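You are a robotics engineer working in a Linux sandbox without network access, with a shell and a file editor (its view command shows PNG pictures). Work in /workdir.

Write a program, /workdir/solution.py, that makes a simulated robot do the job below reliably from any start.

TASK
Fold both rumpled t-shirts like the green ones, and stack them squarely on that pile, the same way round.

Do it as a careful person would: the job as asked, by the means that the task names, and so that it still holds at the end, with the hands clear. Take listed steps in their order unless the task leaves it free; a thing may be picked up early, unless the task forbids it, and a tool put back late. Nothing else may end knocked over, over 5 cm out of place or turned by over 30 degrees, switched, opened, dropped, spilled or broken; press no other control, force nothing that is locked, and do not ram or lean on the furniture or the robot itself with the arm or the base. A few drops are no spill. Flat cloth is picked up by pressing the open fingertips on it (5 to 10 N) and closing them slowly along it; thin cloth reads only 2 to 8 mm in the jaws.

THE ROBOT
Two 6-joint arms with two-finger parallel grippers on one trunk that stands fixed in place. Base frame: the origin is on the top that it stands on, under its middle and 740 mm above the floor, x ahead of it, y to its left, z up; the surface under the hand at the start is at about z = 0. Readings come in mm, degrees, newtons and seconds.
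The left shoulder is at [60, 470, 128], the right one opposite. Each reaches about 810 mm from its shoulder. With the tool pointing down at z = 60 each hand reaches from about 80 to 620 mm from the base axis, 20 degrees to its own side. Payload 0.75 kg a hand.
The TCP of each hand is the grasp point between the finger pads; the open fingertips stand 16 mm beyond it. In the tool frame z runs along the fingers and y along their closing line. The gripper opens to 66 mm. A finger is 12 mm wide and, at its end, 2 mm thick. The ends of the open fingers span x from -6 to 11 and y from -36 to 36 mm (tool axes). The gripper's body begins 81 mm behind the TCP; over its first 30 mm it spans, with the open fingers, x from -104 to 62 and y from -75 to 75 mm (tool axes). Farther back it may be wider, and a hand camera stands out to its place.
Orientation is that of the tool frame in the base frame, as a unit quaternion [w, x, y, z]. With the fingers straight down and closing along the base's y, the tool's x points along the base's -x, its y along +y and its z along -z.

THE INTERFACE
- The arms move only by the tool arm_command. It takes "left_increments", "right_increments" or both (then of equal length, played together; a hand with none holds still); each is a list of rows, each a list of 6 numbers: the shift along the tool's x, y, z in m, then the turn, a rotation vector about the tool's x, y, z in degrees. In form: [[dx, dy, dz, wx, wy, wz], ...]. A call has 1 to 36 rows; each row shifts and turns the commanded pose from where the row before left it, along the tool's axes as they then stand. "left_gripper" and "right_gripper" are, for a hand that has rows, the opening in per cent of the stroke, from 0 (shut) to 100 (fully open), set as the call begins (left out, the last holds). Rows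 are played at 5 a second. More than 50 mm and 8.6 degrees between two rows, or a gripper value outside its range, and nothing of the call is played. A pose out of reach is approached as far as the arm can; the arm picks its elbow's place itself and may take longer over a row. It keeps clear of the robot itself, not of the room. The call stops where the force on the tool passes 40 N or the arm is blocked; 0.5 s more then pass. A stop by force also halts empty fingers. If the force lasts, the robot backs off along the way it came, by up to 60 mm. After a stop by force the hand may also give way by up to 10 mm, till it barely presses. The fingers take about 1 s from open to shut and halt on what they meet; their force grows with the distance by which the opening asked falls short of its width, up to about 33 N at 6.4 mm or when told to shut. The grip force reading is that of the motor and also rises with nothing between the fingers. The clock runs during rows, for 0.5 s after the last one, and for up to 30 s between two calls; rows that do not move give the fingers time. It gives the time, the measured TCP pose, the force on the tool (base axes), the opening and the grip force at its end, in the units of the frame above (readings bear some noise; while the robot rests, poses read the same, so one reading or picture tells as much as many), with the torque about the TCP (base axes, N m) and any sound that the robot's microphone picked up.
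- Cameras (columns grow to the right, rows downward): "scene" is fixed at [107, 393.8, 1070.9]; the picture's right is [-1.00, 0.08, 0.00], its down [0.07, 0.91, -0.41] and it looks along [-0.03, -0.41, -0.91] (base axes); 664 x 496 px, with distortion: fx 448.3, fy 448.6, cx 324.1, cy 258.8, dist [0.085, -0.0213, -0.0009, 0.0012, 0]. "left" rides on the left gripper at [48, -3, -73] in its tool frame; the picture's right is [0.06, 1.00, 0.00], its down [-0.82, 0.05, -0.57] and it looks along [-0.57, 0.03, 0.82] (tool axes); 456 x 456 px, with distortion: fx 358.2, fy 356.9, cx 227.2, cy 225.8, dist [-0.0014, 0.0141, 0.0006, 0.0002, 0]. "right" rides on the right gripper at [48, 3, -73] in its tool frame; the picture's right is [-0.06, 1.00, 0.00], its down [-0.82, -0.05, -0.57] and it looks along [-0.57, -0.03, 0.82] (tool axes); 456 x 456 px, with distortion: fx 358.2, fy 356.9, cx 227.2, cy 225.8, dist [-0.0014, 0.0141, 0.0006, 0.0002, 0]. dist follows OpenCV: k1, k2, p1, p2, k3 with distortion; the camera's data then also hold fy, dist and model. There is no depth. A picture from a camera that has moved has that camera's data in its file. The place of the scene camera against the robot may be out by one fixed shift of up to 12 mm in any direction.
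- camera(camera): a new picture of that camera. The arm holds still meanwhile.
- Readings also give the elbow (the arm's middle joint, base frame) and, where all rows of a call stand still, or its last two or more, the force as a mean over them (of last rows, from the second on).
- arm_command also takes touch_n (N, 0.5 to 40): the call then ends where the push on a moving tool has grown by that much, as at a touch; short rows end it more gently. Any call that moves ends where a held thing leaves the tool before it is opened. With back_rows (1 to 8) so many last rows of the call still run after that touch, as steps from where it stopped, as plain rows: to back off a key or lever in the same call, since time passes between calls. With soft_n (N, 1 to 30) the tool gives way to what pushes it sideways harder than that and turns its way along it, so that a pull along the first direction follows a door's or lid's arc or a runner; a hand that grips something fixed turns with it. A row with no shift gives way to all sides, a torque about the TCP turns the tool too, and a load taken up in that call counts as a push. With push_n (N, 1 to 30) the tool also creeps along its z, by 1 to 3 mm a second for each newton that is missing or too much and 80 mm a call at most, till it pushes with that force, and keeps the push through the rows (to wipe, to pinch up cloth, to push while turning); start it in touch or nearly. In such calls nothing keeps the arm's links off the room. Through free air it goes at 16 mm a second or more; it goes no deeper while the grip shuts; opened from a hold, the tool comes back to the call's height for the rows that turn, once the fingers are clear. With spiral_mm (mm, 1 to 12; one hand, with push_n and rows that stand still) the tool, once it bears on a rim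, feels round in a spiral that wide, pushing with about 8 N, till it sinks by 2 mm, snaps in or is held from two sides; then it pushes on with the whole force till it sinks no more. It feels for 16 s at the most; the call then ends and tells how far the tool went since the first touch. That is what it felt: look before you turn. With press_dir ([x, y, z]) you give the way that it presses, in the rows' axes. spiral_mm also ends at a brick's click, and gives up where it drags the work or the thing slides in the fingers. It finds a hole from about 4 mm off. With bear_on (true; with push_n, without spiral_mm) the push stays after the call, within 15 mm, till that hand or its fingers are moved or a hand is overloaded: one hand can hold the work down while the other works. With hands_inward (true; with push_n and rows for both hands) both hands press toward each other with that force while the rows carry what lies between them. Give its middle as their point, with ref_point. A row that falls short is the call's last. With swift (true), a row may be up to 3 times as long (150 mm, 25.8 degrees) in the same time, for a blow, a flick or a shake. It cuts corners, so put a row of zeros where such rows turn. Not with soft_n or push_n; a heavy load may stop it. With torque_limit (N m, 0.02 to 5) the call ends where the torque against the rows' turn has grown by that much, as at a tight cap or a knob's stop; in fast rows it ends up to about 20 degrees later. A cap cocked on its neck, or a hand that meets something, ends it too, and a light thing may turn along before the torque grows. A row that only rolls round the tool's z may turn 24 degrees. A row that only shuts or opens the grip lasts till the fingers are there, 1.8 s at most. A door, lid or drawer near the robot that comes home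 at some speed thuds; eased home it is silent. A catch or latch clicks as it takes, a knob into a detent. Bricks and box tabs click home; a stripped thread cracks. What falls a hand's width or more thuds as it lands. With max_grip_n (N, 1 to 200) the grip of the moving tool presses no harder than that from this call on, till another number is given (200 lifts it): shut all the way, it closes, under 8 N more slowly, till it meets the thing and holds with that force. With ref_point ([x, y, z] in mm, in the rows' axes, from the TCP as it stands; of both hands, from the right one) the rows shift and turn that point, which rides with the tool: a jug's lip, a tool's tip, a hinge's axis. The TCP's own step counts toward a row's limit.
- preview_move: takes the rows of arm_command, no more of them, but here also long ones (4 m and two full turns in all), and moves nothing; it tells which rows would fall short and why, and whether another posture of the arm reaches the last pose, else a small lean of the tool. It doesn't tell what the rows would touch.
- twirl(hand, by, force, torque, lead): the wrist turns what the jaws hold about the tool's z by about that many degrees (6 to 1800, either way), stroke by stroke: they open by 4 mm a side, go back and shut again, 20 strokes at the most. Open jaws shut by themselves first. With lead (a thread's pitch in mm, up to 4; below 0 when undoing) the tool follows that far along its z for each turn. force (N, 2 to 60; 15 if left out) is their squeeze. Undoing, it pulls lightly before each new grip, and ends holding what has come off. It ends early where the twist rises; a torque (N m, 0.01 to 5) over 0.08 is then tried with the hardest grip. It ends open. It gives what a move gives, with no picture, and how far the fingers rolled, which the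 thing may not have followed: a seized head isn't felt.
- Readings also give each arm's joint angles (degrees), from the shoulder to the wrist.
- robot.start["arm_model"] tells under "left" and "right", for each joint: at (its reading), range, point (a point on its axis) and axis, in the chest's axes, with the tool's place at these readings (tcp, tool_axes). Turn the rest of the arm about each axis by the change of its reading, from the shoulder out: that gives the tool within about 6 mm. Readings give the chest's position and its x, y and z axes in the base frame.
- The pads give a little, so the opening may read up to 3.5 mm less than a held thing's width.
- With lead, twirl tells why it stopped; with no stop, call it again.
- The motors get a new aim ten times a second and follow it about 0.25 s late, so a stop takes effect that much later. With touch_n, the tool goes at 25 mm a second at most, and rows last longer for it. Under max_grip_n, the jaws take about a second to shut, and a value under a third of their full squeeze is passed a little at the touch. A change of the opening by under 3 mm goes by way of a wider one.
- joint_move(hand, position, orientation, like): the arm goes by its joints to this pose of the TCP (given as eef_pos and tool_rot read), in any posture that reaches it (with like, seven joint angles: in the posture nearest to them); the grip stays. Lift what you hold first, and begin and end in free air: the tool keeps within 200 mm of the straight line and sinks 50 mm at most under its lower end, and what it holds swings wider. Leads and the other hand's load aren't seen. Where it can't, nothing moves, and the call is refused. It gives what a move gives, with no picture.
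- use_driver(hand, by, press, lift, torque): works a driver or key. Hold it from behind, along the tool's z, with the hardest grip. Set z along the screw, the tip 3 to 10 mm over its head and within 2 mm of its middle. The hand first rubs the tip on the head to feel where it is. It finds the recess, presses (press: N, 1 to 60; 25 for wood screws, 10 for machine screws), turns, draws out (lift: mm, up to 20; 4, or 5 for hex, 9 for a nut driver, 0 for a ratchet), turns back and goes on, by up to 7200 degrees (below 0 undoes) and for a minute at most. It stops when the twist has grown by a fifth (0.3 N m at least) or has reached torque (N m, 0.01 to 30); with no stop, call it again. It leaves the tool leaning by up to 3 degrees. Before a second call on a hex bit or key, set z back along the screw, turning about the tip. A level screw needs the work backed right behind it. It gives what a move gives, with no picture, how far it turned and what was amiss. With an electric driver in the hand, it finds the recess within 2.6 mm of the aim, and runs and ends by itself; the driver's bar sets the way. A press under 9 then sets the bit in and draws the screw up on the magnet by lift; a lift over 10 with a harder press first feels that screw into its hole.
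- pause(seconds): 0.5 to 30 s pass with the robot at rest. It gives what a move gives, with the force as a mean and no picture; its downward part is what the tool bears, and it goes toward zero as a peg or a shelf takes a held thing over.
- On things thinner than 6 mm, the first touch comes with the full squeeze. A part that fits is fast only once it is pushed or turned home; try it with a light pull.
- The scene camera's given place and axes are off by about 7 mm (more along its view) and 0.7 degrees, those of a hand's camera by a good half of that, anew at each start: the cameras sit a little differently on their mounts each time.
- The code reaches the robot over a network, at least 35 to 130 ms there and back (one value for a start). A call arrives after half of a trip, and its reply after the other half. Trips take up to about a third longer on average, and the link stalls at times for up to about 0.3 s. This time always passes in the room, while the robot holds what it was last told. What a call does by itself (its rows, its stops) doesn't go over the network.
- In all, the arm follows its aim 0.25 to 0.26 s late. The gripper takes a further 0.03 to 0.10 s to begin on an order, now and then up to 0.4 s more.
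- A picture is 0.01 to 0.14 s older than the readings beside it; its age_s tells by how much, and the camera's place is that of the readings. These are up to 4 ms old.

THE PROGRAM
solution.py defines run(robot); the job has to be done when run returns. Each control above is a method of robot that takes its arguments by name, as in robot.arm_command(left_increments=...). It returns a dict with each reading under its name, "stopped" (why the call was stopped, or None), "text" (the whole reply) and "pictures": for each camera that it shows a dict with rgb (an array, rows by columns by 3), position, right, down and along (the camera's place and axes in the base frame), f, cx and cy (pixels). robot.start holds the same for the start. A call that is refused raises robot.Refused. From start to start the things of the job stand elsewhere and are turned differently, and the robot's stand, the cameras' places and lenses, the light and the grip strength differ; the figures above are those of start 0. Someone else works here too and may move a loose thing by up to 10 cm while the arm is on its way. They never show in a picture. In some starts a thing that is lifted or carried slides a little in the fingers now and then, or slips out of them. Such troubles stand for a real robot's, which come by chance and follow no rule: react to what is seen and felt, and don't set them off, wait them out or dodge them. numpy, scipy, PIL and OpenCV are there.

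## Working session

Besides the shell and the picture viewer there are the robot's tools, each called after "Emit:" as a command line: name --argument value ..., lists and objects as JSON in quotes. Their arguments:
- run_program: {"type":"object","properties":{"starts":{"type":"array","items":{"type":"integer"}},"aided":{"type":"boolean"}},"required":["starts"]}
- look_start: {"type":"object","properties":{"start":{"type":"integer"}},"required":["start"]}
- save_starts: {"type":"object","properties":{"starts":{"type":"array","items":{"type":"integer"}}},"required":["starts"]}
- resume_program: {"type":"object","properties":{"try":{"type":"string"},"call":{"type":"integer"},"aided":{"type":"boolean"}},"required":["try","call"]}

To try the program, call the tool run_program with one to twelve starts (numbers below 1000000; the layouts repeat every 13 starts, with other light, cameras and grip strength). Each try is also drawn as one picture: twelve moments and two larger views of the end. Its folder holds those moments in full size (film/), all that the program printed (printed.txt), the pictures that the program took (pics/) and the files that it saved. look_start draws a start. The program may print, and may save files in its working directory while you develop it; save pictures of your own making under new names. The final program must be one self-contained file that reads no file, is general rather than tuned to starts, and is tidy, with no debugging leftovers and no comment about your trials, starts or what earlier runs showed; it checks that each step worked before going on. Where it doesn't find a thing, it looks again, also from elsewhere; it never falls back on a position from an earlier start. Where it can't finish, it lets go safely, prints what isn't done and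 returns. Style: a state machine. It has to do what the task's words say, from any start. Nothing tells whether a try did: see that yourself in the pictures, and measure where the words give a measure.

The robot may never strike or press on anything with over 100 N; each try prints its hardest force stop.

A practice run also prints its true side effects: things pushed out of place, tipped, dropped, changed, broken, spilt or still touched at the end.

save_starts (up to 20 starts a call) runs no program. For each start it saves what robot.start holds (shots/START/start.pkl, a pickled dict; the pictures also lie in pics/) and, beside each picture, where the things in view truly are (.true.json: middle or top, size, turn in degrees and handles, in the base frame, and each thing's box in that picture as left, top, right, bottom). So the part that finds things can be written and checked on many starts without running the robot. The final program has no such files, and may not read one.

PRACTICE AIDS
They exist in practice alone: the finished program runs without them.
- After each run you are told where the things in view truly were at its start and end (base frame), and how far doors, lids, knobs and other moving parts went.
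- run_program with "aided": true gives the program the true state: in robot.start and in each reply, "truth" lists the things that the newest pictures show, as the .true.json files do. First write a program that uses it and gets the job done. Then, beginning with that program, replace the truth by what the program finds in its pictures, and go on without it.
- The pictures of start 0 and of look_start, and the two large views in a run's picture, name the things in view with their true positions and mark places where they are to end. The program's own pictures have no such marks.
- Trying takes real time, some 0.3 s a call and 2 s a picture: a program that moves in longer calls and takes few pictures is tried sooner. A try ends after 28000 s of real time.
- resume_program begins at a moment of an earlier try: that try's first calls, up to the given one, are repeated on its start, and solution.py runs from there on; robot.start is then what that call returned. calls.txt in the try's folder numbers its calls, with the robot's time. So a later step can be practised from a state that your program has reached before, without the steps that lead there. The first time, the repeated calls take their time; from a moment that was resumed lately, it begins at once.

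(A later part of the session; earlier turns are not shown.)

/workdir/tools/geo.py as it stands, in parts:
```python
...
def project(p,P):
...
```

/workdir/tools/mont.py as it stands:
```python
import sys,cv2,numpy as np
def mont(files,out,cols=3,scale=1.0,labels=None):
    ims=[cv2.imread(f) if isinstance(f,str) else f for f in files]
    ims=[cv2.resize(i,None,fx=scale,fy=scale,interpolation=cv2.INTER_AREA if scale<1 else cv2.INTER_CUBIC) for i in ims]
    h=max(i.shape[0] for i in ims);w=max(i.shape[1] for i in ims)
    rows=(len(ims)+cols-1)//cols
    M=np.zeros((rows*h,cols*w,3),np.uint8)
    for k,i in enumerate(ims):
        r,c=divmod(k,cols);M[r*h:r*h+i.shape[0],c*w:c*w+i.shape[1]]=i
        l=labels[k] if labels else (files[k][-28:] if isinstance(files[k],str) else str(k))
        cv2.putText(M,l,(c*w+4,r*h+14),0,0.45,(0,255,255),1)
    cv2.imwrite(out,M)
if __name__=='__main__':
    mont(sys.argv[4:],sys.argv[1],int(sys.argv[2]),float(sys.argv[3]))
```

View /workdir/pics/m1.png

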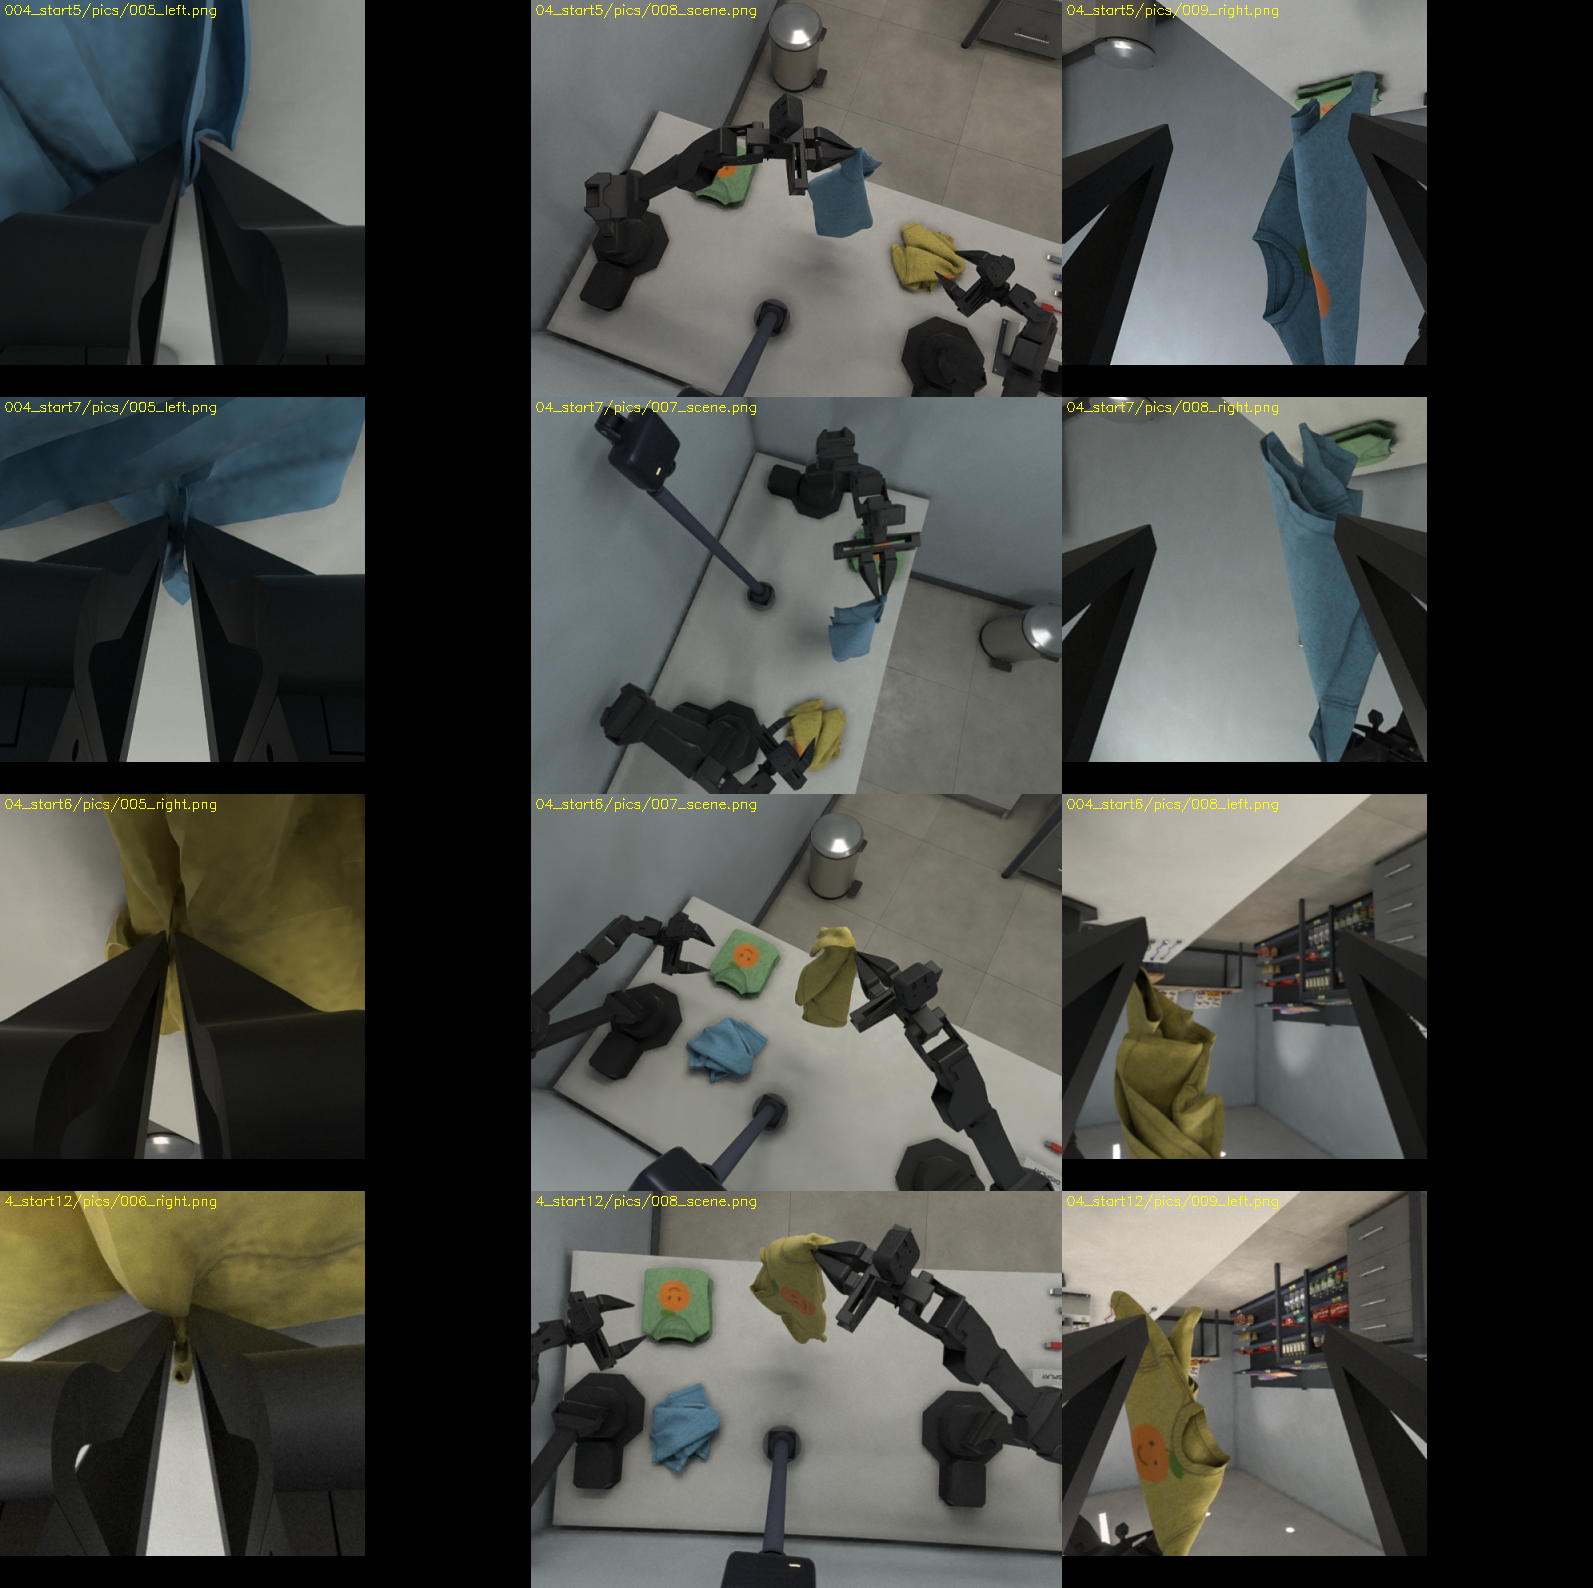

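```bash
cd /workdir && cat > src/a_head.py <<'E'
import numpy as np
import cv2
from scipy import ndimage, optimize
from scipy.spatial import cKDTree
from scipy.spatial.transform import Rotation

HANDS = ("left", "right")
OTHER = {"left": "right", "right": "left"}
SIDE = {"left": 1.0, "right": -1.0}


def unit(v):
    v = np.asarray(v, float)
    return v / max(np.linalg.norm(v), 1e-9)


def norm(v):
    return float(np.linalg.norm(v))


def heading(v):
    return float(np.degrees(np.arctan2(v[1], v[0])))


def towards(degrees):
    return np.array([np.cos(np.radians(degrees)), np.sin(np.radians(degrees))])


def wrap(degrees, period=360.0):
    return (degrees + period / 2) % period - period / 2


def across(v):
    """The vector turned a quarter turn to the left."""
    return np.array([-v[1], v[0]], float)


def turned(points, degrees):
    c, s = towards(degrees)
    return np.asarray(points, float) @ np.array([[c, s], [-s, c]])

E
cat > src/b_arms.py <<'E'

# ---------------------------------------------------------------- the arms
# A pose is [x, y, z, yaw, lean_x, lean_y] in mm and degrees. With no lean the
# fingers point down; yaw is the heading that the hand camera looks toward, and
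# the jaws close across it. Lean tips the fingers toward that horizontal way.

UPPER_ARM, FOREARM, HAND_LENGTH = 306.0, 300.0, 200.0
FINGERTIP = 16.0
STROKE = 66.0


class Blocked(Exception):
    """A move met something that it should not have met."""


def pose(xy, z, yaw, lean=(0.0, 0.0)):
    return np.array([xy[0], xy[1], z, yaw, lean[0], lean[1]], float)


def tool_axes(p):
    tip = Rotation.from_rotvec([p[5], -p[4], 0.0], degrees=True)
    spin = Rotation.from_euler("z", p[3], degrees=True)
    return (tip * spin).as_matrix() @ np.diag([-1.0, 1.0, -1.0])


def pose_of(position, axes, near_yaw):
    lean = unit(axes[:2, 2]) * np.degrees(np.arccos(np.clip(-axes[2, 2], -1, 1)))
    upright = Rotation.from_rotvec([-lean[1], lean[0], 0.0], degrees=True).as_matrix() @ axes
    return pose(position, position[2], near_yaw + wrap(heading(-upright[:, 0]) - near_yaw), lean)


class Arms:
    """Keeps the commanded poses and turns way points into rows."""

    def __init__(self, robot):
        self.robot = robot
        self.reading = robot.start
        chest = np.array(robot.start["chest position"])
        self.shoulder = {h: chest + robot.start["arm_model"][h]["point"][1] for h in HANDS}
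        self.aim = {h: pose_of(self.position(h), self.axes(h), 0.0) for h in HANDS}
        self.sent = dict(self.aim)

    def position(self, hand):
        return np.array(self.reading[hand + "_eef_pos"], float)

    def axes(self, hand):
        w, x, y, z = self.reading[hand + "_tool_rot"]
        return Rotation.from_quat([x, y, z, w]).as_matrix()

    def tips(self, hand):
        return self.position(hand) + FINGERTIP * self.axes(hand)[:, 2]

    def opening(self, hand):
        return self.reading[hand + "_opening"]

    def force(self, hand):
        return np.array(self.reading[hand + "_contact_force"], float)

    def bearing(self, hand, xy):
        return heading(np.asarray(xy[:2]) - self.shoulder[hand][:2])

    def strain(self, hand, p, leans):
        """How far (mm or degrees) the pose p with each of the leans is beyond what the arm does with ease."""
        angle = np.radians(np.linalg.norm(leans, axis=1))
        fingers = np.c_[np.radians(leans) * np.sinc(angle / np.pi)[:, None], -np.cos(angle)]
        wrist = p[:3] - HAND_LENGTH * fingers - self.shoulder[hand]
        span = np.linalg.norm(wrist, axis=1)
        radius = np.linalg.norm(wrist[:, :2], axis=1)
        out = wrist[:, :2] / radius[:, None]
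        bend = np.arccos(np.clip((UPPER_ARM ** 2 + span ** 2 - FOREARM ** 2) / (2 * UPPER_ARM * span), -1, 1))
        pitch = np.arctan2(radius, wrist[:, 2]) - bend
        elbow = UPPER_ARM * np.c_[out * np.sin(pitch)[:, None], np.cos(pitch)]
        wrist_bend = np.degrees(np.arccos(np.clip(((wrist - elbow) * fingers).sum(1) / FOREARM, -1, 1)))
        # The back of the upper arm must stay over the table: walls may stand beyond it.
        behind = np.maximum(25 - 300 * np.sin(pitch - 0.197), 0)
        beside = behind * np.abs(out[:, 1]) + 55 * np.abs(out[:, 0])
        return np.max([span - 580, wrist_bend - 118, behind - 230, beside - 105, 0 * span], axis=0)

    def within_reach(self, hand, p):
        """The pose, leaning as little more as it takes for the arm to get there."""
        extra = np.arange(-50.0, 111.0, 0.5)
        leans = p[4:] + extra[:, None] * towards(self.bearing(hand, p))
        best = np.argmin(self.strain(hand, p, leans) * 100 + np.abs(extra))
        return np.r_[p[:4], leans[best]]

    def between(self, hand, a, b, share, swing):
        p = a + (b - a) * share
        if swing:
            base = self.shoulder[hand][:2]
            radius = norm(a[:2] - base) * (1 - share) + norm(b[:2] - base) * share
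            p[:2] = base + radius * towards(self.bearing(hand, a) * (1 - share) + self.bearing(hand, b) * share)
        return self.within_reach(hand, p)

    def plan(self, ways, speed, swing):
        """Poses, one a row, that take the hands through their way points in step."""
        rows = {h: [] for h in ways}
        start = dict(self.aim)
        for ends in zip(*ways.values()):
            ends = dict(zip(ways, ends))
            shares = np.linspace(0, 1, 25)
            cost = np.full(len(shares) - 1, 1e-6)
            for h in ways:
                steps = np.diff([self.between(h, start[h], ends[h], s, swing) for s in shares], axis=0)
                cost = np.max([cost, np.linalg.norm(steps[:, :3], axis=1) / (speed / 5),
                               np.linalg.norm(steps[:, 3:], axis=1) / 8.0], axis=0)
            total = np.r_[0, np.cumsum(cost)]
            for s in np.interp(np.linspace(0, total[-1], max(1, int(np.ceil(total[-1] - 0.02))) + 1)[1:], total, shares):
                for h in ways:
                    rows[h].append(self.between(h, start[h], ends[h], s, swing))
            start.update(ends)
        return rows

    def increments(self, rows, most_shift, most_turn):
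        """Rows for arm_command; a step that is too long for one row is split."""
        out = {h: [] for h in rows}
        last = dict(self.sent)
        for poses in zip(*rows.values()):
            poses = dict(zip(rows, poses))
            shift = {h: poses[h][:3] - last[h][:3] for h in rows}
            turn = {h: Rotation.from_matrix(tool_axes(last[h]).T @ tool_axes(poses[h])).as_rotvec(degrees=True)
                    for h in rows}
            parts = int(max(max(norm(shift[h]) / most_shift, norm(turn[h]) / most_turn) for h in rows)) + 1
            for h in rows:
                axes = tool_axes(last[h])
                for _ in range(parts):
                    out[h].append(np.r_[axes.T @ shift[h] / 1000 / parts, turn[h] / parts].tolist())
                    axes = axes @ Rotation.from_rotvec(turn[h] / parts, degrees=True).as_matrix()
            last.update(poses)
        return out

    def move(self, ways, speed=240.0, swing=False, jaws=None, wait=0, **options):
        """Takes each hand through its way point or list of them; jaws gives openings in mm."""
        ways = {h: np.atleast_2d(w).astype(float) for h, w in ways.items()}
        poses = self.plan(ways, speed, swing)
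        scale = 3 if options.get("swift") else 1
        rows = self.increments(poses, 49.8 * scale, 8.55 * scale)
        for h in ways:
            rows[h] += [[0.0] * 6] * wait
            self.aim[h], self.sent[h] = ways[h][-1], poses[h][-1]
            if jaws and h in jaws:
                options[h + "_gripper"] = float(np.clip(100 * jaws[h] / STROKE, 0, 100))
        for first in range(0, len(next(iter(rows.values()))), 36):
            part = {h + "_increments": r[first:first + 36] for h, r in rows.items()}
            self.reading = self.robot.arm_command(**part, **options)
            if self.reading["stopped"]:
                for h in ways:
                    self.aim[h] = self.sent[h] = pose_of(self.position(h), self.axes(h), self.yaw_now(h))
                return self.reading["stopped"]
        return None

    def yaw_now(self, hand):
        """The hand's yaw, with whole turns counted, from its joints."""
        joints = self.reading[hand + "_joint angles"]
        return self.bearing(hand, self.position(hand)) + SIDE[hand] * joints[6]

    def stay(self, hands, **options):
        return self.move({h: self.aim[h] for h in hands}, **options)

    def shifted(self, hand, xy=(0.0, 0.0), z=0.0):
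        return self.aim[hand] + [xy[0], xy[1], z, 0, 0, 0]

    def at_height(self, hand, z):
        return self.shifted(hand, z=z - self.aim[hand][2])

    def easy_yaw(self, hand, xy, yaw):
        """Of a yaw and its opposite, the one that twists the wrist less."""
        bearing = self.bearing(hand, xy)
        return bearing + wrap(yaw - bearing, 180.0)

E
cat > src/dbg.py <<'E'

import os, time, pickle, json
START = int(os.getcwd().split('start')[-1].split('_')[0]) if 'start' in os.getcwd() else -1
_T0 = time.time()
def log(*a):
    with open('log.txt', 'a') as f:
        print(f'[{time.time()-_T0:5.0f}]', *[np.round(x, 1).tolist() if isinstance(x, np.ndarray) else (round(float(x), 2) if isinstance(x, (float, np.floating)) else x) for x in a], file=f)
class Spy:
    def __init__(s, r):
        s._r = r; s.start = r.start; s.Refused = r.Refused; s.n = 0; s.truth = r.start.get('truth'); s.last = r.start
        os.makedirs('rec', exist_ok=True)
        pickle.dump(r.start, open('rec/000_start.pkl', 'wb'))
    def th(s, name):
        for t in s.truth or []:
            if t['name'].startswith(name): return t
    def __getattr__(s, name):
        def f(**kw):
            r = getattr(s._r, name)(**kw); s.n += 1; s.last = r
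            if r.get('truth'): s.truth = r['truth']
            if name == 'camera':
                pickle.dump(r, open(f"rec/{s.n:03d}_{kw['camera']}.pkl", 'wb'))
                log(f"   #{s.n} t={r['clock']:.1f} pic {kw['camera']}")
            else:
                o = {k: v for k, v in kw.items() if 'incr' not in k}
                for h in HANDS:
                    if h + '_increments' in kw:
                        log(f"   #{s.n} t={r['clock']:.1f} {h[0]} n={len(kw[h+'_increments'])} p={r[h+'_eef_pos']} F={r[h+'_contact_force']} o={r[h+'_opening']} ff={r[h+'_finger_force']}", ' '.join(f'{k}={v if not isinstance(v,float) else round(v)}' for k, v in o.items()), ('STOP ' + r['stopped'][:110]) if r['stopped'] else '')
                ex = [l for l in r['text'].split('\n') if not l.startswith(('left_', 'right_', 'chest', 'clock', 'left joints', 'right joints', 'stopped'))]
                if ex: log('      text:', ' | '.join(ex)[:300])
            return r
        return f
E
cat > src/e3.py <<'E'
def run(robot):
    robot=Spy(robot);A=Arms(robot);rng=np.random.default_rng(START)
    cam=robot.start['pictures']['scene']['position']
    L=[(400,120),(230,90),(330,-20),(430,0),(200,-40),(330,100),(400,120),(300,30)]
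    R=[(400,-150),(130,-220),(150,-260),(200,-200),(430,-220),(300,-130),(170,-100),(420,-220)]
    for i,(l,r) in enumerate(zip(L,R)):
        w={}
        for h,xy in (('left',l),('right',r)):
            b=A.bearing(h,xy)
            w[h]=pose(xy,30,b+rng.uniform(-80,80),towards(b)*(45 if i%2 else 25))
        A.move({h:[A.at_height(h,max(A.aim[h][2],130)),w[h]+[0,0,100,0,0,0],w[h]] for h in w},swing=True,jaws={h:0 for h in w})
        for h in w: log(h,A.sent[h],A.position(h)-A.sent[h][:3],A.yaw_now(h),A.reading[h+'_joint angles'])
        robot.camera(camera='scene')
    A.move({h:A.at_height(h,150) for h in HANDS},jaws={h:66 for h in HANDS})
    A.move({'left':pose((380,470),250,0),'right':pose((380,-470),250,0)},swing=True)
    robot.camera(camera='scene')
    for xy,z,yaw,lean in [((250,350),250,-30,0),((330,300),250,-30,-30),((330,300),120,-30,-30),((350,150),200,60,0),((450,294),200,-175,0),((350,400),200,-90,0)]:
        A.move({'left':pose(xy,z,yaw,towards(yaw)*lean)});robot.camera(camera='left')
E
cat src/a_head.py src/b_arms.py src/dbg.py src/e3.py > solution.py
```

```text
(no output)
```

Emit:
run_program --starts '[1,8,11,12]'

```text
start 1: the program crashed; ended at 5 s after 2 calls; force stops 0; side effects: none; picture: runs/005_start1/film.png
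truly, at the start (base frame, mm): yellow t-shirt middle [287.0, -356.0, 22.0], its own corners (two of the hem, then the upper outer ends) [[317.0, -332.0, 6.0], [337.0, -341.0, 2.0], [261.0, -305.0, 3.0], [363.0, -396.0, 1.0]], the middle of its top edge [246.0, -377.0, 4.0], 25% lying open; blue t-shirt middle [74.0, 215.0, 22.0], its own corners (two of the hem, then the upper outer ends) [[157.0, 189.0, 2.0], [110.0, 291.0, 1.0], [51.0, 300.0, 1.0], [143.0, 116.0, 1.0]], the middle of its top edge [18.0, 240.0, 2.0], 26% lying open; folded green t-shirt middle [350.0, 294.0, 30.0], turned 91.0 degrees; folded green t-shirt middle [344.0, 288.0, 10.0], turned 89.0 degrees; grey plug middle [433.0, -706.0, 6.0], turned 0.0 degrees; blue plug middle [386.0, -731.0, 7.0], turned 0.0 degrees; black plug middle [339.0, -741.0, 6.0], turned 0.0 degrees
truly, at the end (base frame, mm): yellow t-shirt middle [287.0, -356.0, 22.0], its own corners (two of the hem, then the upper outer ends) [[317.0, -332.0, 6.0], [337.0, -341.0, 2.0], [261.0, -305.0, 3.0], [363.0, -396.0, 1.0]], the middle of its top edge [246.0, -377.0, 4.0], 25% lying open; blue t-shirt middle [74.0, 215.0, 22.0], its own corners (two of the hem, then the upper outer ends) [[157.0, 189.0, 2.0], [110.0, 291.0, 1.0], [51.0, 300.0, 1.0], [143.0, 116.0, 1.0]], the middle of its top edge [18.0, 240.0, 2.0], 26% lying open; folded green t-shirt middle [344.0, 288.0, 10.0], turned 89.0 degrees; folded green t-shirt middle [350.0, 294.0, 30.0], turned 91.0 degrees
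Traceback (most recent call last):
  File "solution.py", line 254, in run
    robot.camera(camera='scene')
    ~~~~~~~~~~~~^^^^^^^^^^^^^^^^
  File "solution.py", line 232, in f
    log(f"   #{s.n} t={r['clock']:.1f} pic {kw['camera']}")
                       ~^^^^^^^^^
KeyError: 'clock'

start 8: the program crashed; ended at 6 s after 2 calls; force stops 0; side effects: none; picture: runs/005_start8/film.png
truly, at the start (base frame, mm): yellow t-shirt middle [277.0, -397.0, 22.0], its own corners (two of the hem, then the upper outer ends) [[314.0, -389.0, 6.0], [328.0, -405.0, 2.0], [274.0, -341.0, 3.0], [330.0, -466.0, 1.0]], the middle of its top edge [231.0, -400.0, 4.0], 25% lying open; blue t-shirt middle [83.0, 235.0, 22.0], its own corners (two of the hem, then the upper outer ends) [[169.0, 243.0, 2.0], [88.0, 319.0, 1.0], [29.0, 305.0, 1.0], [185.0, 170.0, 1.0]], the middle of its top edge [22.0, 237.0, 2.0], 26% lying open; folded green t-shirt middle [350.0, 294.0, 30.0], turned 91.0 degrees; folded green t-shirt middle [344.0, 288.0, 10.0], turned 89.0 degrees; red plug middle [292.0, -699.0, 7.0], turned 0.0 degrees; grey plug middle [433.0, -706.0, 6.0], turned 0.0 degrees; blue plug middle [386.0, -731.0, 7.0], turned 0.0 degrees; black plug middle [339.0, -741.0, 6.0], turned 0.0 degrees
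truly, at the end (base frame, mm): yellow t-shirt middle [277.0, -397.0, 22.0], its own corners (two of the hem, then the upper outer ends) [[314.0, -389.0, 6.0], [328.0, -405.0, 2.0], [274.0, -341.0, 3.0], [330.0, -466.0, 1.0]], the middle of its top edge [231.0, -400.0, 4.0], 25% lying open; blue t-shirt middle [83.0, 235.0, 22.0], its own corners (two of the hem, then the upper outer ends) [[169.0, 243.0, 2.0], [88.0, 319.0, 1.0], [29.0, 305.0, 1.0], [185.0, 170.0, 1.0]], the middle of its top edge [22.0, 237.0, 2.0], 26% lying open; folded green t-shirt middle [344.0, 288.0, 10.0], turned 89.0 degrees; folded green t-shirt middle [350.0, 294.0, 30.0], turned 91.0 degrees
Traceback (most recent call last):
  File "solution.py", line 254, in run
    robot.camera(camera='scene')
    ~~~~~~~~~~~~^^^^^^^^^^^^^^^^
  File "solution.py", line 232, in f
    log(f"   #{s.n} t={r['clock']:.1f} pic {kw['camera']}")
                       ~^^^^^^^^^
KeyError: 'clock'

start 11: the program crashed; ended at 4 s after 2 calls; force stops 0; side effects: none; picture: runs/005_start11/film.png
truly, at the start (base frame, mm): yellow t-shirt middle [297.0, -391.0, 22.0], its own corners (two of the hem, then the upper outer ends) [[320.0, -361.0, 6.0], [342.0, -365.0, 2.0], [259.0, -349.0, 3.0], [382.0, -411.0, 1.0]], the middle of its top edge [263.0, -423.0, 4.0], 25% lying open; blue t-shirt middle [40.0, 232.0, 22.0], its own corners (two of the hem, then the upper outer ends) [[125.0, 253.0, 2.0], [32.0, 316.0, 1.0], [-24.0, 292.0, 1.0], [151.0, 184.0, 1.0]], the middle of its top edge [-20.0, 224.0, 2.0], 26% lying open; folded green t-shirt middle [350.0, 294.0, 30.0], turned 91.0 degrees; folded green t-shirt middle [344.0, 289.0, 10.0], turned 89.0 degrees
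truly, at the end (base frame, mm): yellow t-shirt middle [297.0, -391.0, 22.0], its own corners (two of the hem, then the upper outer ends) [[320.0, -361.0, 6.0], [342.0, -365.0, 2.0], [259.0, -349.0, 3.0], [382.0, -411.0, 1.0]], the middle of its top edge [263.0, -423.0, 4.0], 25% lying open; blue t-shirt middle [40.0, 232.0, 22.0], its own corners (two of the hem, then the upper outer ends) [[125.0, 253.0, 2.0], [32.0, 316.0, 1.0], [-24.0, 292.0, 1.0], [151.0, 184.0, 1.0]], the middle of its top edge [-20.0, 224.0, 2.0], 26% lying open; folded green t-shirt middle [344.0, 289.0, 10.0], turned 89.0 degrees; folded green t-shirt middle [350.0, 294.0, 30.0], turned 91.0 degrees
Traceback (most recent call last):
  File "solution.py", line 254, in run
    robot.camera(camera='scene')
    ~~~~~~~~~~~~^^^^^^^^^^^^^^^^
  File "solution.py", line 232, in f
    log(f"   #{s.n} t={r['clock']:.1f} pic {kw['camera']}")
                       ~^^^^^^^^^
KeyError: 'clock'

start 12: the program crashed; ended at 5 s after 2 calls; force stops 0; side effects: none; picture: runs/005_start12/film.png
truly, at the start (base frame, mm): yellow t-shirt middle [340.0, -459.0, 22.0], its own corners (two of the hem, then the upper outer ends) [[366.0, -432.0, 6.0], [387.0, -437.0, 2.0], [306.0, -414.0, 3.0], [422.0, -487.0, 1.0]], the middle of its top edge [303.0, -487.0, 4.0], 25% lying open; blue t-shirt middle [26.0, 257.0, 22.0], its own corners (two of the hem, then the upper outer ends) [[108.0, 283.0, 2.0], [12.0, 340.0, 1.0], [-42.0, 313.0, 1.0], [139.0, 216.0, 1.0]], the middle of its top edge [-35.0, 245.0, 2.0], 26% lying open; folded green t-shirt middle [350.0, 294.0, 30.0], turned 91.0 degrees; folded green t-shirt middle [344.0, 289.0, 10.0], turned 89.0 degrees; red plug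 middle [292.0, -698.0, 7.0], turned 0.0 degrees
truly, at the end (base frame, mm): yellow t-shirt middle [340.0, -459.0, 22.0], its own corners (two of the hem, then the upper outer ends) [[366.0, -432.0, 6.0], [387.0, -437.0, 2.0], [306.0, -414.0, 3.0], [422.0, -487.0, 1.0]], the middle of its top edge [303.0, -487.0, 4.0], 25% lying open; blue t-shirt middle [26.0, 257.0, 22.0], its own corners (two of the hem, then the upper outer ends) [[108.0, 283.0, 2.0], [12.0, 340.0, 1.0], [-42.0, 313.0, 1.0], [139.0, 216.0, 1.0]], the middle of its top edge [-35.0, 245.0, 2.0], 26% lying open; folded green t-shirt middle [344.0, 289.0, 10.0], turned 89.0 degrees; folded green t-shirt middle [350.0, 294.0, 30.0], turned 91.0 degrees
Traceback (most recent call last):
  File "solution.py", line 254, in run
    robot.camera(camera='scene')
    ~~~~~~~~~~~~^^^^^^^^^^^^^^^^
  File "solution.py", line 232, in f
    log(f"   #{s.n} t={r['clock']:.1f} pic {kw['camera']}")
                       ~^^^^^^^^^
KeyError: 'clock'
```

```bash
cd /workdir/runs; cut -c1-250 005_start11/log.txt | head -24; grep -h -E "STOP|text" 005*/log.txt | cut -c1-300
```

```text
[    3]    #1 t=4.3 l n=18 p=[401.7, 120.2, 33.7] F=[0.0, 0.0, 1.9] o=0.0 ff=24.4 left_gripper=0 right_gripper=0 
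[    3]    #1 t=4.3 r n=18 p=[401.4, -150.0, 34.8] F=[0.5, 0.3, 0.8] o=0.0 ff=25.0 left_gripper=0 right_gripper=0 
[    3] left [400.0, 120.0, 30.0, -105.3, 17.4, -17.9] [1.7, 0.2, 3.7] -104.37 [45.9, 20.3, 0.0, 105.1, -1.1, 29.6, -58.7]
[    3] right [400.0, -150.0, 30.0, 43.1, 18.2, 17.1] [1.4, 0.0, 4.8] 42.83 [43.2, 17.0, 0.0, 110.4, -0.3, 27.4, 0.3]
```

```bash
cd /workdir && python3 - <<'E'
s=open('src/dbg.py').read()
s=s.replace("s.n += 1; s.last = r","s.n += 1; s.last = {**s.last, **r}")
s=s.replace("pickle.dump(r, open(f\"rec","pickle.dump(s.last, open(f\"rec").replace("t={r['clock']:.1f} pic","pic")
open('src/dbg.py','w').write(s)
E
cat > tools/mock.py <<'E'
import sys,os,pickle,runpy,json,numpy as np
from scipy.spatial.transform import Rotation as R
st=int(sys.argv[1]) if len(sys.argv)>1 else 12
class Robot:
    class Refused(Exception): pass
    def __init__(s):
        s.start=pickle.load(open(f'/workdir/shots/{st}/start.pkl','rb'))
        s.start['truth']=json.load(open(f'/workdir/shots/{st}/pics/000_scene.true.json'))['things']
        s.s=dict(s.start);s.rel={}
        for h in('left','right'):
            p,M=s.pose(h);c=s.start['pictures'][h]
            s.rel[h]={k:M.T@(c[k]-(p if k=='position' else 0)) for k in('position','right','down','along')}
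    def pose(s,h):
        q=s.s[h+'_tool_rot'];return np.array(s.s[h+'_eef_pos']),R.from_quat([*q[1:],q[0]]).as_matrix()
    def arm_command(s,**k):
        json.dumps(k);s.s=dict(s.s);m=3 if k.get('swift') else 1
        ls={len(k[a]) for a in k if 'incr' in a};assert len(ls)==1 and 1<=max(ls)<=36
        s.s['stopped']=None
        for h in('left','right'):
            if h+'_increments' not in k: continue
            p,M=s.pose(h)
            for r in k[h+'_increments']:
                assert np.linalg.norm(r[:3])<=.05*m and np.linalg.norm(r[3:])<=8.6*m
                p=p+M@r[:3]*1000;M=M@R.from_rotvec(r[3:],degrees=True).as_matrix()
                if 'touch_n' in k and p[2]<17: s.s['stopped']='the force on the tool changed by as much as was asked';break
            q=R.from_matrix(M).as_quat();s.s[h+'_eef_pos']=p.round(1).tolist();s.s[h+'_tool_rot']=[q[3],*q[:3]]
            if h+'_gripper' in k: s.s[h+'_opening']=max(3,k[h+'_gripper']*.66)
        s.s['clock']+=max(ls)*.2+.6
        return {**s.s,'pictures':{}}
    def pause(s,seconds):
        s.s['clock']+=seconds;return s.s
    def camera(s,camera):
        c=dict(s.start['pictures'][camera])
        if camera!='scene':
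            p,M=s.pose(camera)
            for k,v in s.rel[camera].items(): c[k]=M@v+(p if k=='position' else 0)
        return {'pictures':{camera:c},'truth':s.start['truth'],'text':'','stopped':None}
d=f'/tmp/mock_start{st}';os.system(f'rm -rf {d}');os.makedirs(d);os.chdir(d)
r=Robot();runpy.run_path('/workdir/solution.py')['run'](r);print('mock ok, clock',round(r.s['clock']))
E
cat src/a_head.py src/b_arms.py src/dbg.py src/e3.py > solution.py; python3 tools/mock.py
```

```text
mock ok, clock 69
```

Emit:
run_program --starts '[1,8,11,12]' --aided true

```text
start 1: the program ran to its end; ended at 54 s after 35 calls; force stops 0; side effects: none; picture: runs/006_start1/film.png
truly, at the start (base frame, mm): yellow t-shirt middle [287.0, -356.0, 22.0], its own corners (two of the hem, then the upper outer ends) [[317.0, -332.0, 6.0], [337.0, -341.0, 2.0], [261.0, -305.0, 3.0], [363.0, -396.0, 1.0]], the middle of its top edge [246.0, -377.0, 4.0], 25% lying open; blue t-shirt middle [74.0, 215.0, 22.0], its own corners (two of the hem, then the upper outer ends) [[157.0, 189.0, 2.0], [110.0, 291.0, 1.0], [51.0, 300.0, 1.0], [143.0, 116.0, 1.0]], the middle of its top edge [18.0, 240.0, 2.0], 26% lying open; folded green t-shirt middle [350.0, 294.0, 30.0], turned 91.0 degrees; folded green t-shirt middle [344.0, 288.0, 10.0], turned 89.0 degrees; grey plug middle [433.0, -706.0, 6.0], turned 0.0 degrees; blue plug middle [386.0, -731.0, 7.0], turned 0.0 degrees; black plug middle [339.0, -741.0, 6.0], turned 0.0 degrees
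truly, at the end (base frame, mm): yellow t-shirt middle [287.0, -356.0, 22.0], its own corners (two of the hem, then the upper outer ends) [[317.0, -332.0, 6.0], [337.0, -341.0, 2.0], [261.0, -305.0, 3.0], [363.0, -396.0, 1.0]], the middle of its top edge [246.0, -377.0, 4.0], 25% lying open; blue t-shirt middle [74.0, 215.0, 22.0], its own corners (two of the hem, then the upper outer ends) [[157.0, 189.0, 2.0], [110.0, 291.0, 1.0], [51.0, 300.0, 1.0], [143.0, 116.0, 1.0]], the middle of its top edge [18.0, 240.0, 2.0], 26% lying open; folded green t-shirt middle [350.0, 294.0, 30.0], turned 91.0 degrees; folded green t-shirt middle [344.0, 288.0, 10.0], turned 89.0 degrees

start 8: the program ran to its end; ended at 48 s after 32 calls; force stops 0; side effects: none; picture: runs/006_start8/film.png
truly, at the start (base frame, mm): yellow t-shirt middle [277.0, -397.0, 22.0], its own corners (two of the hem, then the upper outer ends) [[314.0, -389.0, 6.0], [328.0, -405.0, 2.0], [274.0, -341.0, 3.0], [330.0, -466.0, 1.0]], the middle of its top edge [231.0, -400.0, 4.0], 25% lying open; blue t-shirt middle [83.0, 235.0, 22.0], its own corners (two of the hem, then the upper outer ends) [[169.0, 243.0, 2.0], [88.0, 319.0, 1.0], [29.0, 305.0, 1.0], [185.0, 170.0, 1.0]], the middle of its top edge [22.0, 237.0, 2.0], 26% lying open; folded green t-shirt middle [350.0, 294.0, 30.0], turned 91.0 degrees; folded green t-shirt middle [344.0, 288.0, 10.0], turned 89.0 degrees; red plug middle [292.0, -699.0, 7.0], turned 0.0 degrees; grey plug middle [433.0, -706.0, 6.0], turned 0.0 degrees; blue plug middle [386.0, -731.0, 7.0], turned 0.0 degrees; black plug middle [339.0, -741.0, 6.0], turned 0.0 degrees
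truly, at the end (base frame, mm): yellow t-shirt middle [277.0, -397.0, 22.0], its own corners (two of the hem, then the upper outer ends) [[314.0, -389.0, 6.0], [328.0, -405.0, 2.0], [274.0, -341.0, 3.0], [330.0, -466.0, 1.0]], the middle of its top edge [231.0, -400.0, 4.0], 25% lying open; blue t-shirt middle [83.0, 235.0, 22.0], its own corners (two of the hem, then the upper outer ends) [[169.0, 243.0, 2.0], [88.0, 319.0, 1.0], [29.0, 305.0, 1.0], [185.0, 170.0, 1.0]], the middle of its top edge [22.0, 237.0, 2.0], 26% lying open; folded green t-shirt middle [350.0, 294.0, 30.0], turned 91.0 degrees; folded green t-shirt middle [344.0, 288.0, 10.0], turned 89.0 degrees

start 11: the program ran to its end; ended at 58 s after 35 calls; force stops 0; side effects: none; picture: runs/006_start11/film.png
truly, at the start (base frame, mm): yellow t-shirt middle [297.0, -391.0, 22.0], its own corners (two of the hem, then the upper outer ends) [[320.0, -361.0, 6.0], [342.0, -365.0, 2.0], [259.0, -349.0, 3.0], [382.0, -411.0, 1.0]], the middle of its top edge [263.0, -423.0, 4.0], 25% lying open; blue t-shirt middle [40.0, 232.0, 22.0], its own corners (two of the hem, then the upper outer ends) [[125.0, 253.0, 2.0], [32.0, 316.0, 1.0], [-24.0, 292.0, 1.0], [151.0, 184.0, 1.0]], the middle of its top edge [-20.0, 224.0, 2.0], 26% lying open; folded green t-shirt middle [350.0, 294.0, 30.0], turned 91.0 degrees; folded green t-shirt middle [344.0, 289.0, 10.0], turned 89.0 degrees
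truly, at the end (base frame, mm): yellow t-shirt middle [297.0, -391.0, 22.0], its own corners (two of the hem, then the upper outer ends) [[320.0, -361.0, 6.0], [342.0, -365.0, 2.0], [259.0, -349.0, 3.0], [382.0, -411.0, 1.0]], the middle of its top edge [263.0, -423.0, 4.0], 25% lying open; blue t-shirt middle [40.0, 232.0, 22.0], its own corners (two of the hem, then the upper outer ends) [[125.0, 253.0, 2.0], [32.0, 316.0, 1.0], [-24.0, 292.0, 1.0], [151.0, 184.0, 1.0]], the middle of its top edge [-20.0, 224.0, 2.0], 26% lying open; folded green t-shirt middle [350.0, 294.0, 30.0], turned 91.0 degrees; folded green t-shirt middle [344.0, 289.0, 10.0], turned 89.0 degrees

start 12: the program ran to its end; ended at 69 s after 33 calls; force stops 1, the hardest at 47 N; side effects: none; picture: runs/006_start12/film.png
truly, at the start (base frame, mm): yellow t-shirt middle [340.0, -459.0, 22.0], its own corners (two of the hem, then the upper outer ends) [[366.0, -432.0, 6.0], [387.0, -437.0, 2.0], [306.0, -414.0, 3.0], [422.0, -487.0, 1.0]], the middle of its top edge [303.0, -487.0, 4.0], 25% lying open; blue t-shirt middle [26.0, 257.0, 22.0], its own corners (two of the hem, then the upper outer ends) [[108.0, 283.0, 2.0], [12.0, 340.0, 1.0], [-42.0, 313.0, 1.0], [139.0, 216.0, 1.0]], the middle of its top edge [-35.0, 245.0, 2.0], 26% lying open; folded green t-shirt middle [350.0, 294.0, 30.0], turned 91.0 degrees; folded green t-shirt middle [344.0, 289.0, 10.0], turned 89.0 degrees; red plug middle [292.0, -698.0, 7.0], turned 0.0 degrees
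truly, at the end (base frame, mm): yellow t-shirt middle [340.0, -459.0, 22.0], its own corners (two of the hem, then the upper outer ends) [[366.0, -432.0, 6.0], [387.0, -437.0, 2.0], [306.0, -414.0, 3.0], [422.0, -487.0, 1.0]], the middle of its top edge [303.0, -487.0, 4.0], 25% lying open; blue t-shirt middle [26.0, 257.0, 22.0], its own corners (two of the hem, then the upper outer ends) [[108.0, 283.0, 2.0], [12.0, 340.0, 1.0], [-42.0, 313.0, 1.0], [139.0, 216.0, 1.0]], the middle of its top edge [-35.0, 245.0, 2.0], 26% lying open; folded green t-shirt middle [350.0, 294.0, 30.0], turned 91.0 degrees; folded green t-shirt middle [344.0, 289.0, 10.0], turned 89.0 degrees; grey plug middle [433.0, -705.0, 6.0], turned 0.0 degrees; red plug middle [292.0, -698.0, 7.0], turned 0.0 degrees
```

```bash
cd /workdir; grep -h -E "STOP|text" runs/006*/log.txt | cut -c1-300
cat > tools/c1.py <<'E'
import sys,glob;sys.path.insert(0,'tools')
from geo import *
from mont import mont
from scipy.spatial.transform import Rotation as R
ims=[]
for s in (1,8,11,12):
  for h in ('left','right'):
    for f in sorted(glob.glob(f'runs/006_start{s}/rec/*scene.pkl'))[:8]:
        d=pickle.load(open(f,'rb'));p=d['pictures']['scene']
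        q=d[h+'_tool_rot'];M=R.from_quat([*q[1:],q[0]]).as_matrix();T=np.array(d[h+'_eef_pos'])+16*M[:,2]
        u,v=project(p,T)
        c=cv2.getRectSubPix(p['rgb'][:,:,::-1].copy(),(45,45),(float(u),float(v)));c=cv2.resize(c,None,fx=3,fy=3,interpolation=cv2.INTER_CUBIC)
        cv2.circle(c,(67,67),2,(0,0,255),-1);ims.append(c)
mont(ims,'pics/m1.png',8,1,['']*99)
E
python3 tools/c1.py
```

```text
[    9]       text: right hand out of reach, approached as far as the arm can: row 22 (row 22: the arm can't take that pose from this posture; short by 0.0 mm and 4.0 degrees)
[   16]       text: right hand out of reach, approached as far as the arm can: row 18 (row 18: the arm can't take that pose from this posture; short by 0.0 mm and 8.0 degrees)
[   23]       text: right hand out of reach, approached as far as the arm can: row 21 (row 21: joint 5 at its end (1 is at the shoulder); short by 1.0 mm and 4.0 degrees)
[   27]       text: right hand out of reach, approached as far as the arm can: row 2 (row 2: joint 5 at its end (1 is at the shoulder); short by 12.0 mm and 7.0 degrees)
[   29]       text: right hand out of reach, approached as far as the arm can: row 3 (row 3: joint 5 at its end (1 is at the shoulder); short by 31.0 mm and 0.0 degrees)
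[   31]       text: right hand out of reach, approached as far as the arm can: row 1 (row 1: joint 5 at its end (1 is at the shoulder); short by 23.0 mm and 0.0 degrees)
[   33]       text: right hand out of reach, approached as far as the arm can: row 1 (row 1: joint 5 at its end (1 is at the shoulder); short by 30.0 mm and 0.0 degrees)
[   35]       text: right hand out of reach, approached as far as the arm can: row 1 (row 1: joint 5 at its end (1 is at the shoulder); short by 35.0 mm and 0.0 degrees)
[   37]    #22 t=34.0 l n=13 p=[152.6, 409.3, 214.6] F=[-1.0, -0.7, 0.5] o=65.9 ff=0.1  STOP stopped in row 12 (left hand): the arm was blocked; the commanded pose is now the measured one
[   37]    #22 t=34.0 r n=13 p=[325.9, -279.1, 276.7] F=[4.0, 0.6, 0.0] o=65.9 ff=0.0  STOP stopped in row 12 (left hand): the arm was blocked; the commanded pose is now the measured one
[   37]       text: left hand out of reach, approached as far as the arm can: row 12 (row 12: joint 5 at its end (1 is at the shoulder); short by 31.0 mm and 8.0 degrees) | the left forearm leant on something, up to 33 N | stops so far: 1
[   42]       text: stops so far: 1
[   44]       text: stops so far: 1
[   46]       text: stops so far: 1
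[   48]       text: stops so far: 1
[   53]       text: stops so far: 1
[   56]       text: stops so far: 1
[    8]       text: right hand out of reach, approached as far as the arm can: row 20 (row 20: the arm can't take that pose from this posture; short by 0.0 mm and 4.0 degrees)
[   15]       text: right hand out of reach, approached as far as the arm can: row 18 (row 18: the arm can't take that pose from this posture; short by 0.0 mm and 7.0 degrees)
[   24]       text: right hand out of reach, approached as far as the arm can: row 27 (row 27: joint 5 at its end (1 is at the shoulder); short by 2.0 mm and 8.0 degrees)
[   30]       text: right hand out of reach, approached as far as the arm can: row 20 (row 20: the arm can't take that pose from this posture; short by 1.0 mm and 6.0 degrees)
[   35]       text: right hand out of reach, approached as far as the arm can: row 8 (row 8: the arm can't take that pose from this posture; short by 5.0 mm and 1.0 degrees)
[   37]       text: right hand out of reach, approached as far as the arm can: row 1 (row 1: the arm can't take that pose from this posture; short by 32.0 mm and 0.0 degrees)
[   40]       text: right hand out of reach, approached as far as the arm can: row 1 (row 1: the arm can't take that pose from this posture; short by 31.0 mm and 0.0 degrees)
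[   42]       text: right hand out of reach, approached as far as the arm can: row 1 (row 1: the arm can't take that pose from this posture; short by 37.0 mm and 0.0 degrees)
[   44]       text: right hand out of reach, approached as far as the arm can: row 1 (row 1: the arm can't take that pose from this posture; short by 17.0 mm and 5.0 degrees)
[   61]       text: left hand out of reach, approached as far as the arm can: row 25 (row 25: joint 6 at its end (1 is at the shoulder); short by 3.0 mm and 4.0 degrees)
[    9]       text: right hand out of reach, approached as far as the arm can: row 24 (row 24: the arm can't take that pose from this posture; short by 0.0 mm and 4.0 degrees)
[   37]    #13 t=41.5 l n=22 p=[338.6, 110.1, 34.8] F=[0.7, 0.6, -2.2] o=0.0 ff=24.1 left_gripper=0 right_gripper=0 STOP stopped in row 22 (right hand): the force on the tool passed its limit at 47 N (the readings are from after th
[   37]    #13 t=41.5 r n=22 p=[312.7, -172.8, 19.7] F=[-0.7, -0.7, 0.1] o=0.0 ff=0.0 left_gripper=0 right_gripper=0 STOP stopped in row 22 (right hand): the force on the tool passed its limit at 47 N (the readings are from after th
[   37]       text: stops so far: 1, the hardest at 47 N
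[   41]       text: stops so far: 1, the hardest at 47 N
[   46]       text: stops so far: 1, the hardest at 47 N
[   48]       text: stops so far: 1, the hardest at 47 N
[   50]       text: stops so far: 1, the hardest at 47 N
[   52]       text: stops so far: 1, the hardest at 47 N
[   54]       text: stops so far: 1, the hardest at 47 N
[   56]       text: stops so far: 1, the hardest at 47 N
[   58]       text: stops so far: 1, the hardest at 47 N
[   63]       text: stops so far: 1, the hardest at 47 N
[   66]       text: stops so far: 1, the hardest at 47 N
[    9]       text: right hand out of reach, approached as far as the arm can: row 19 (row 19: the arm can't take that pose from this posture; short by 0.0 mm and 4.0 degrees)
[   14]       text: right hand out of reach, approached as far as the arm can: row 17 (row 17: the arm can't take that pose from this posture; short by 0.0 mm and 4.0 degrees)
[   20]       text: right hand out of reach, approached as far as the arm can: row 16 (row 16: joint 5 at its end (1 is at the shoulder); short by 1.0 mm and 4.0 degrees)
[   22]       text: right hand out of reach, approached as far as the arm can: row 1 (row 1: joint 5 at its end (1 is at the shoulder); short by 19.0 mm and 5.0 degrees)
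[   24]       text: right hand out of reach, approached as far as the arm can: row 1 (row 1: joint 5 at its end (1 is at the shoulder); short by 30.0 mm and 0.0 degrees)
[   27]       text: right hand out of reach, approached as far as the arm can: row 1 (row 1: joint 5 at its end (1 is at the shoulder); short by 23.0 mm and 0.0 degrees)
[   29]       text: right hand out of reach, approached as far as the arm can: row 1 (row 1: joint 5 at its end (1 is at the shoulder); short by 31.0 mm and 0.0 degrees)
[   31]       text: right hand out of reach, approached as far as the arm can: row 1 (row 1: joint 5 at its end (1 is at the shoulder); short by 31.0 mm and 0.0 degrees)
[   32]       text: right hand out of reach, approached as far as the arm can: row 2 (row 2: joint 5 at its end (1 is at the shoulder); short by 25.0 mm and 4.0 degrees)
[   39]    #23 t=30.1 l n=4 p=[260.2, 117.6, 327.6] F=[0.1, -0.9, 1.0] o=66.0 ff=0.0  STOP stopped in row 3 (left hand): the arm was blocked (upper arm on something outside); the commanded pose is now 
[   39]       text: the left upper arm leant on something, up to 37 N | hardest press of base, trunk or arm so far: 33 N | stops so far: 1
[   44]       text: hardest press of base, trunk or arm so far: 33 N | stops so far: 1
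[   47]       text: hardest press of base, trunk or arm so far: 33 N | stops so far: 1
[   52]       text: hardest press of base, trunk or arm so far: 33 N | stops so far: 1
[   56]       text: hardest press of base, trunk or arm so far: 33 N | stops so far: 1
```

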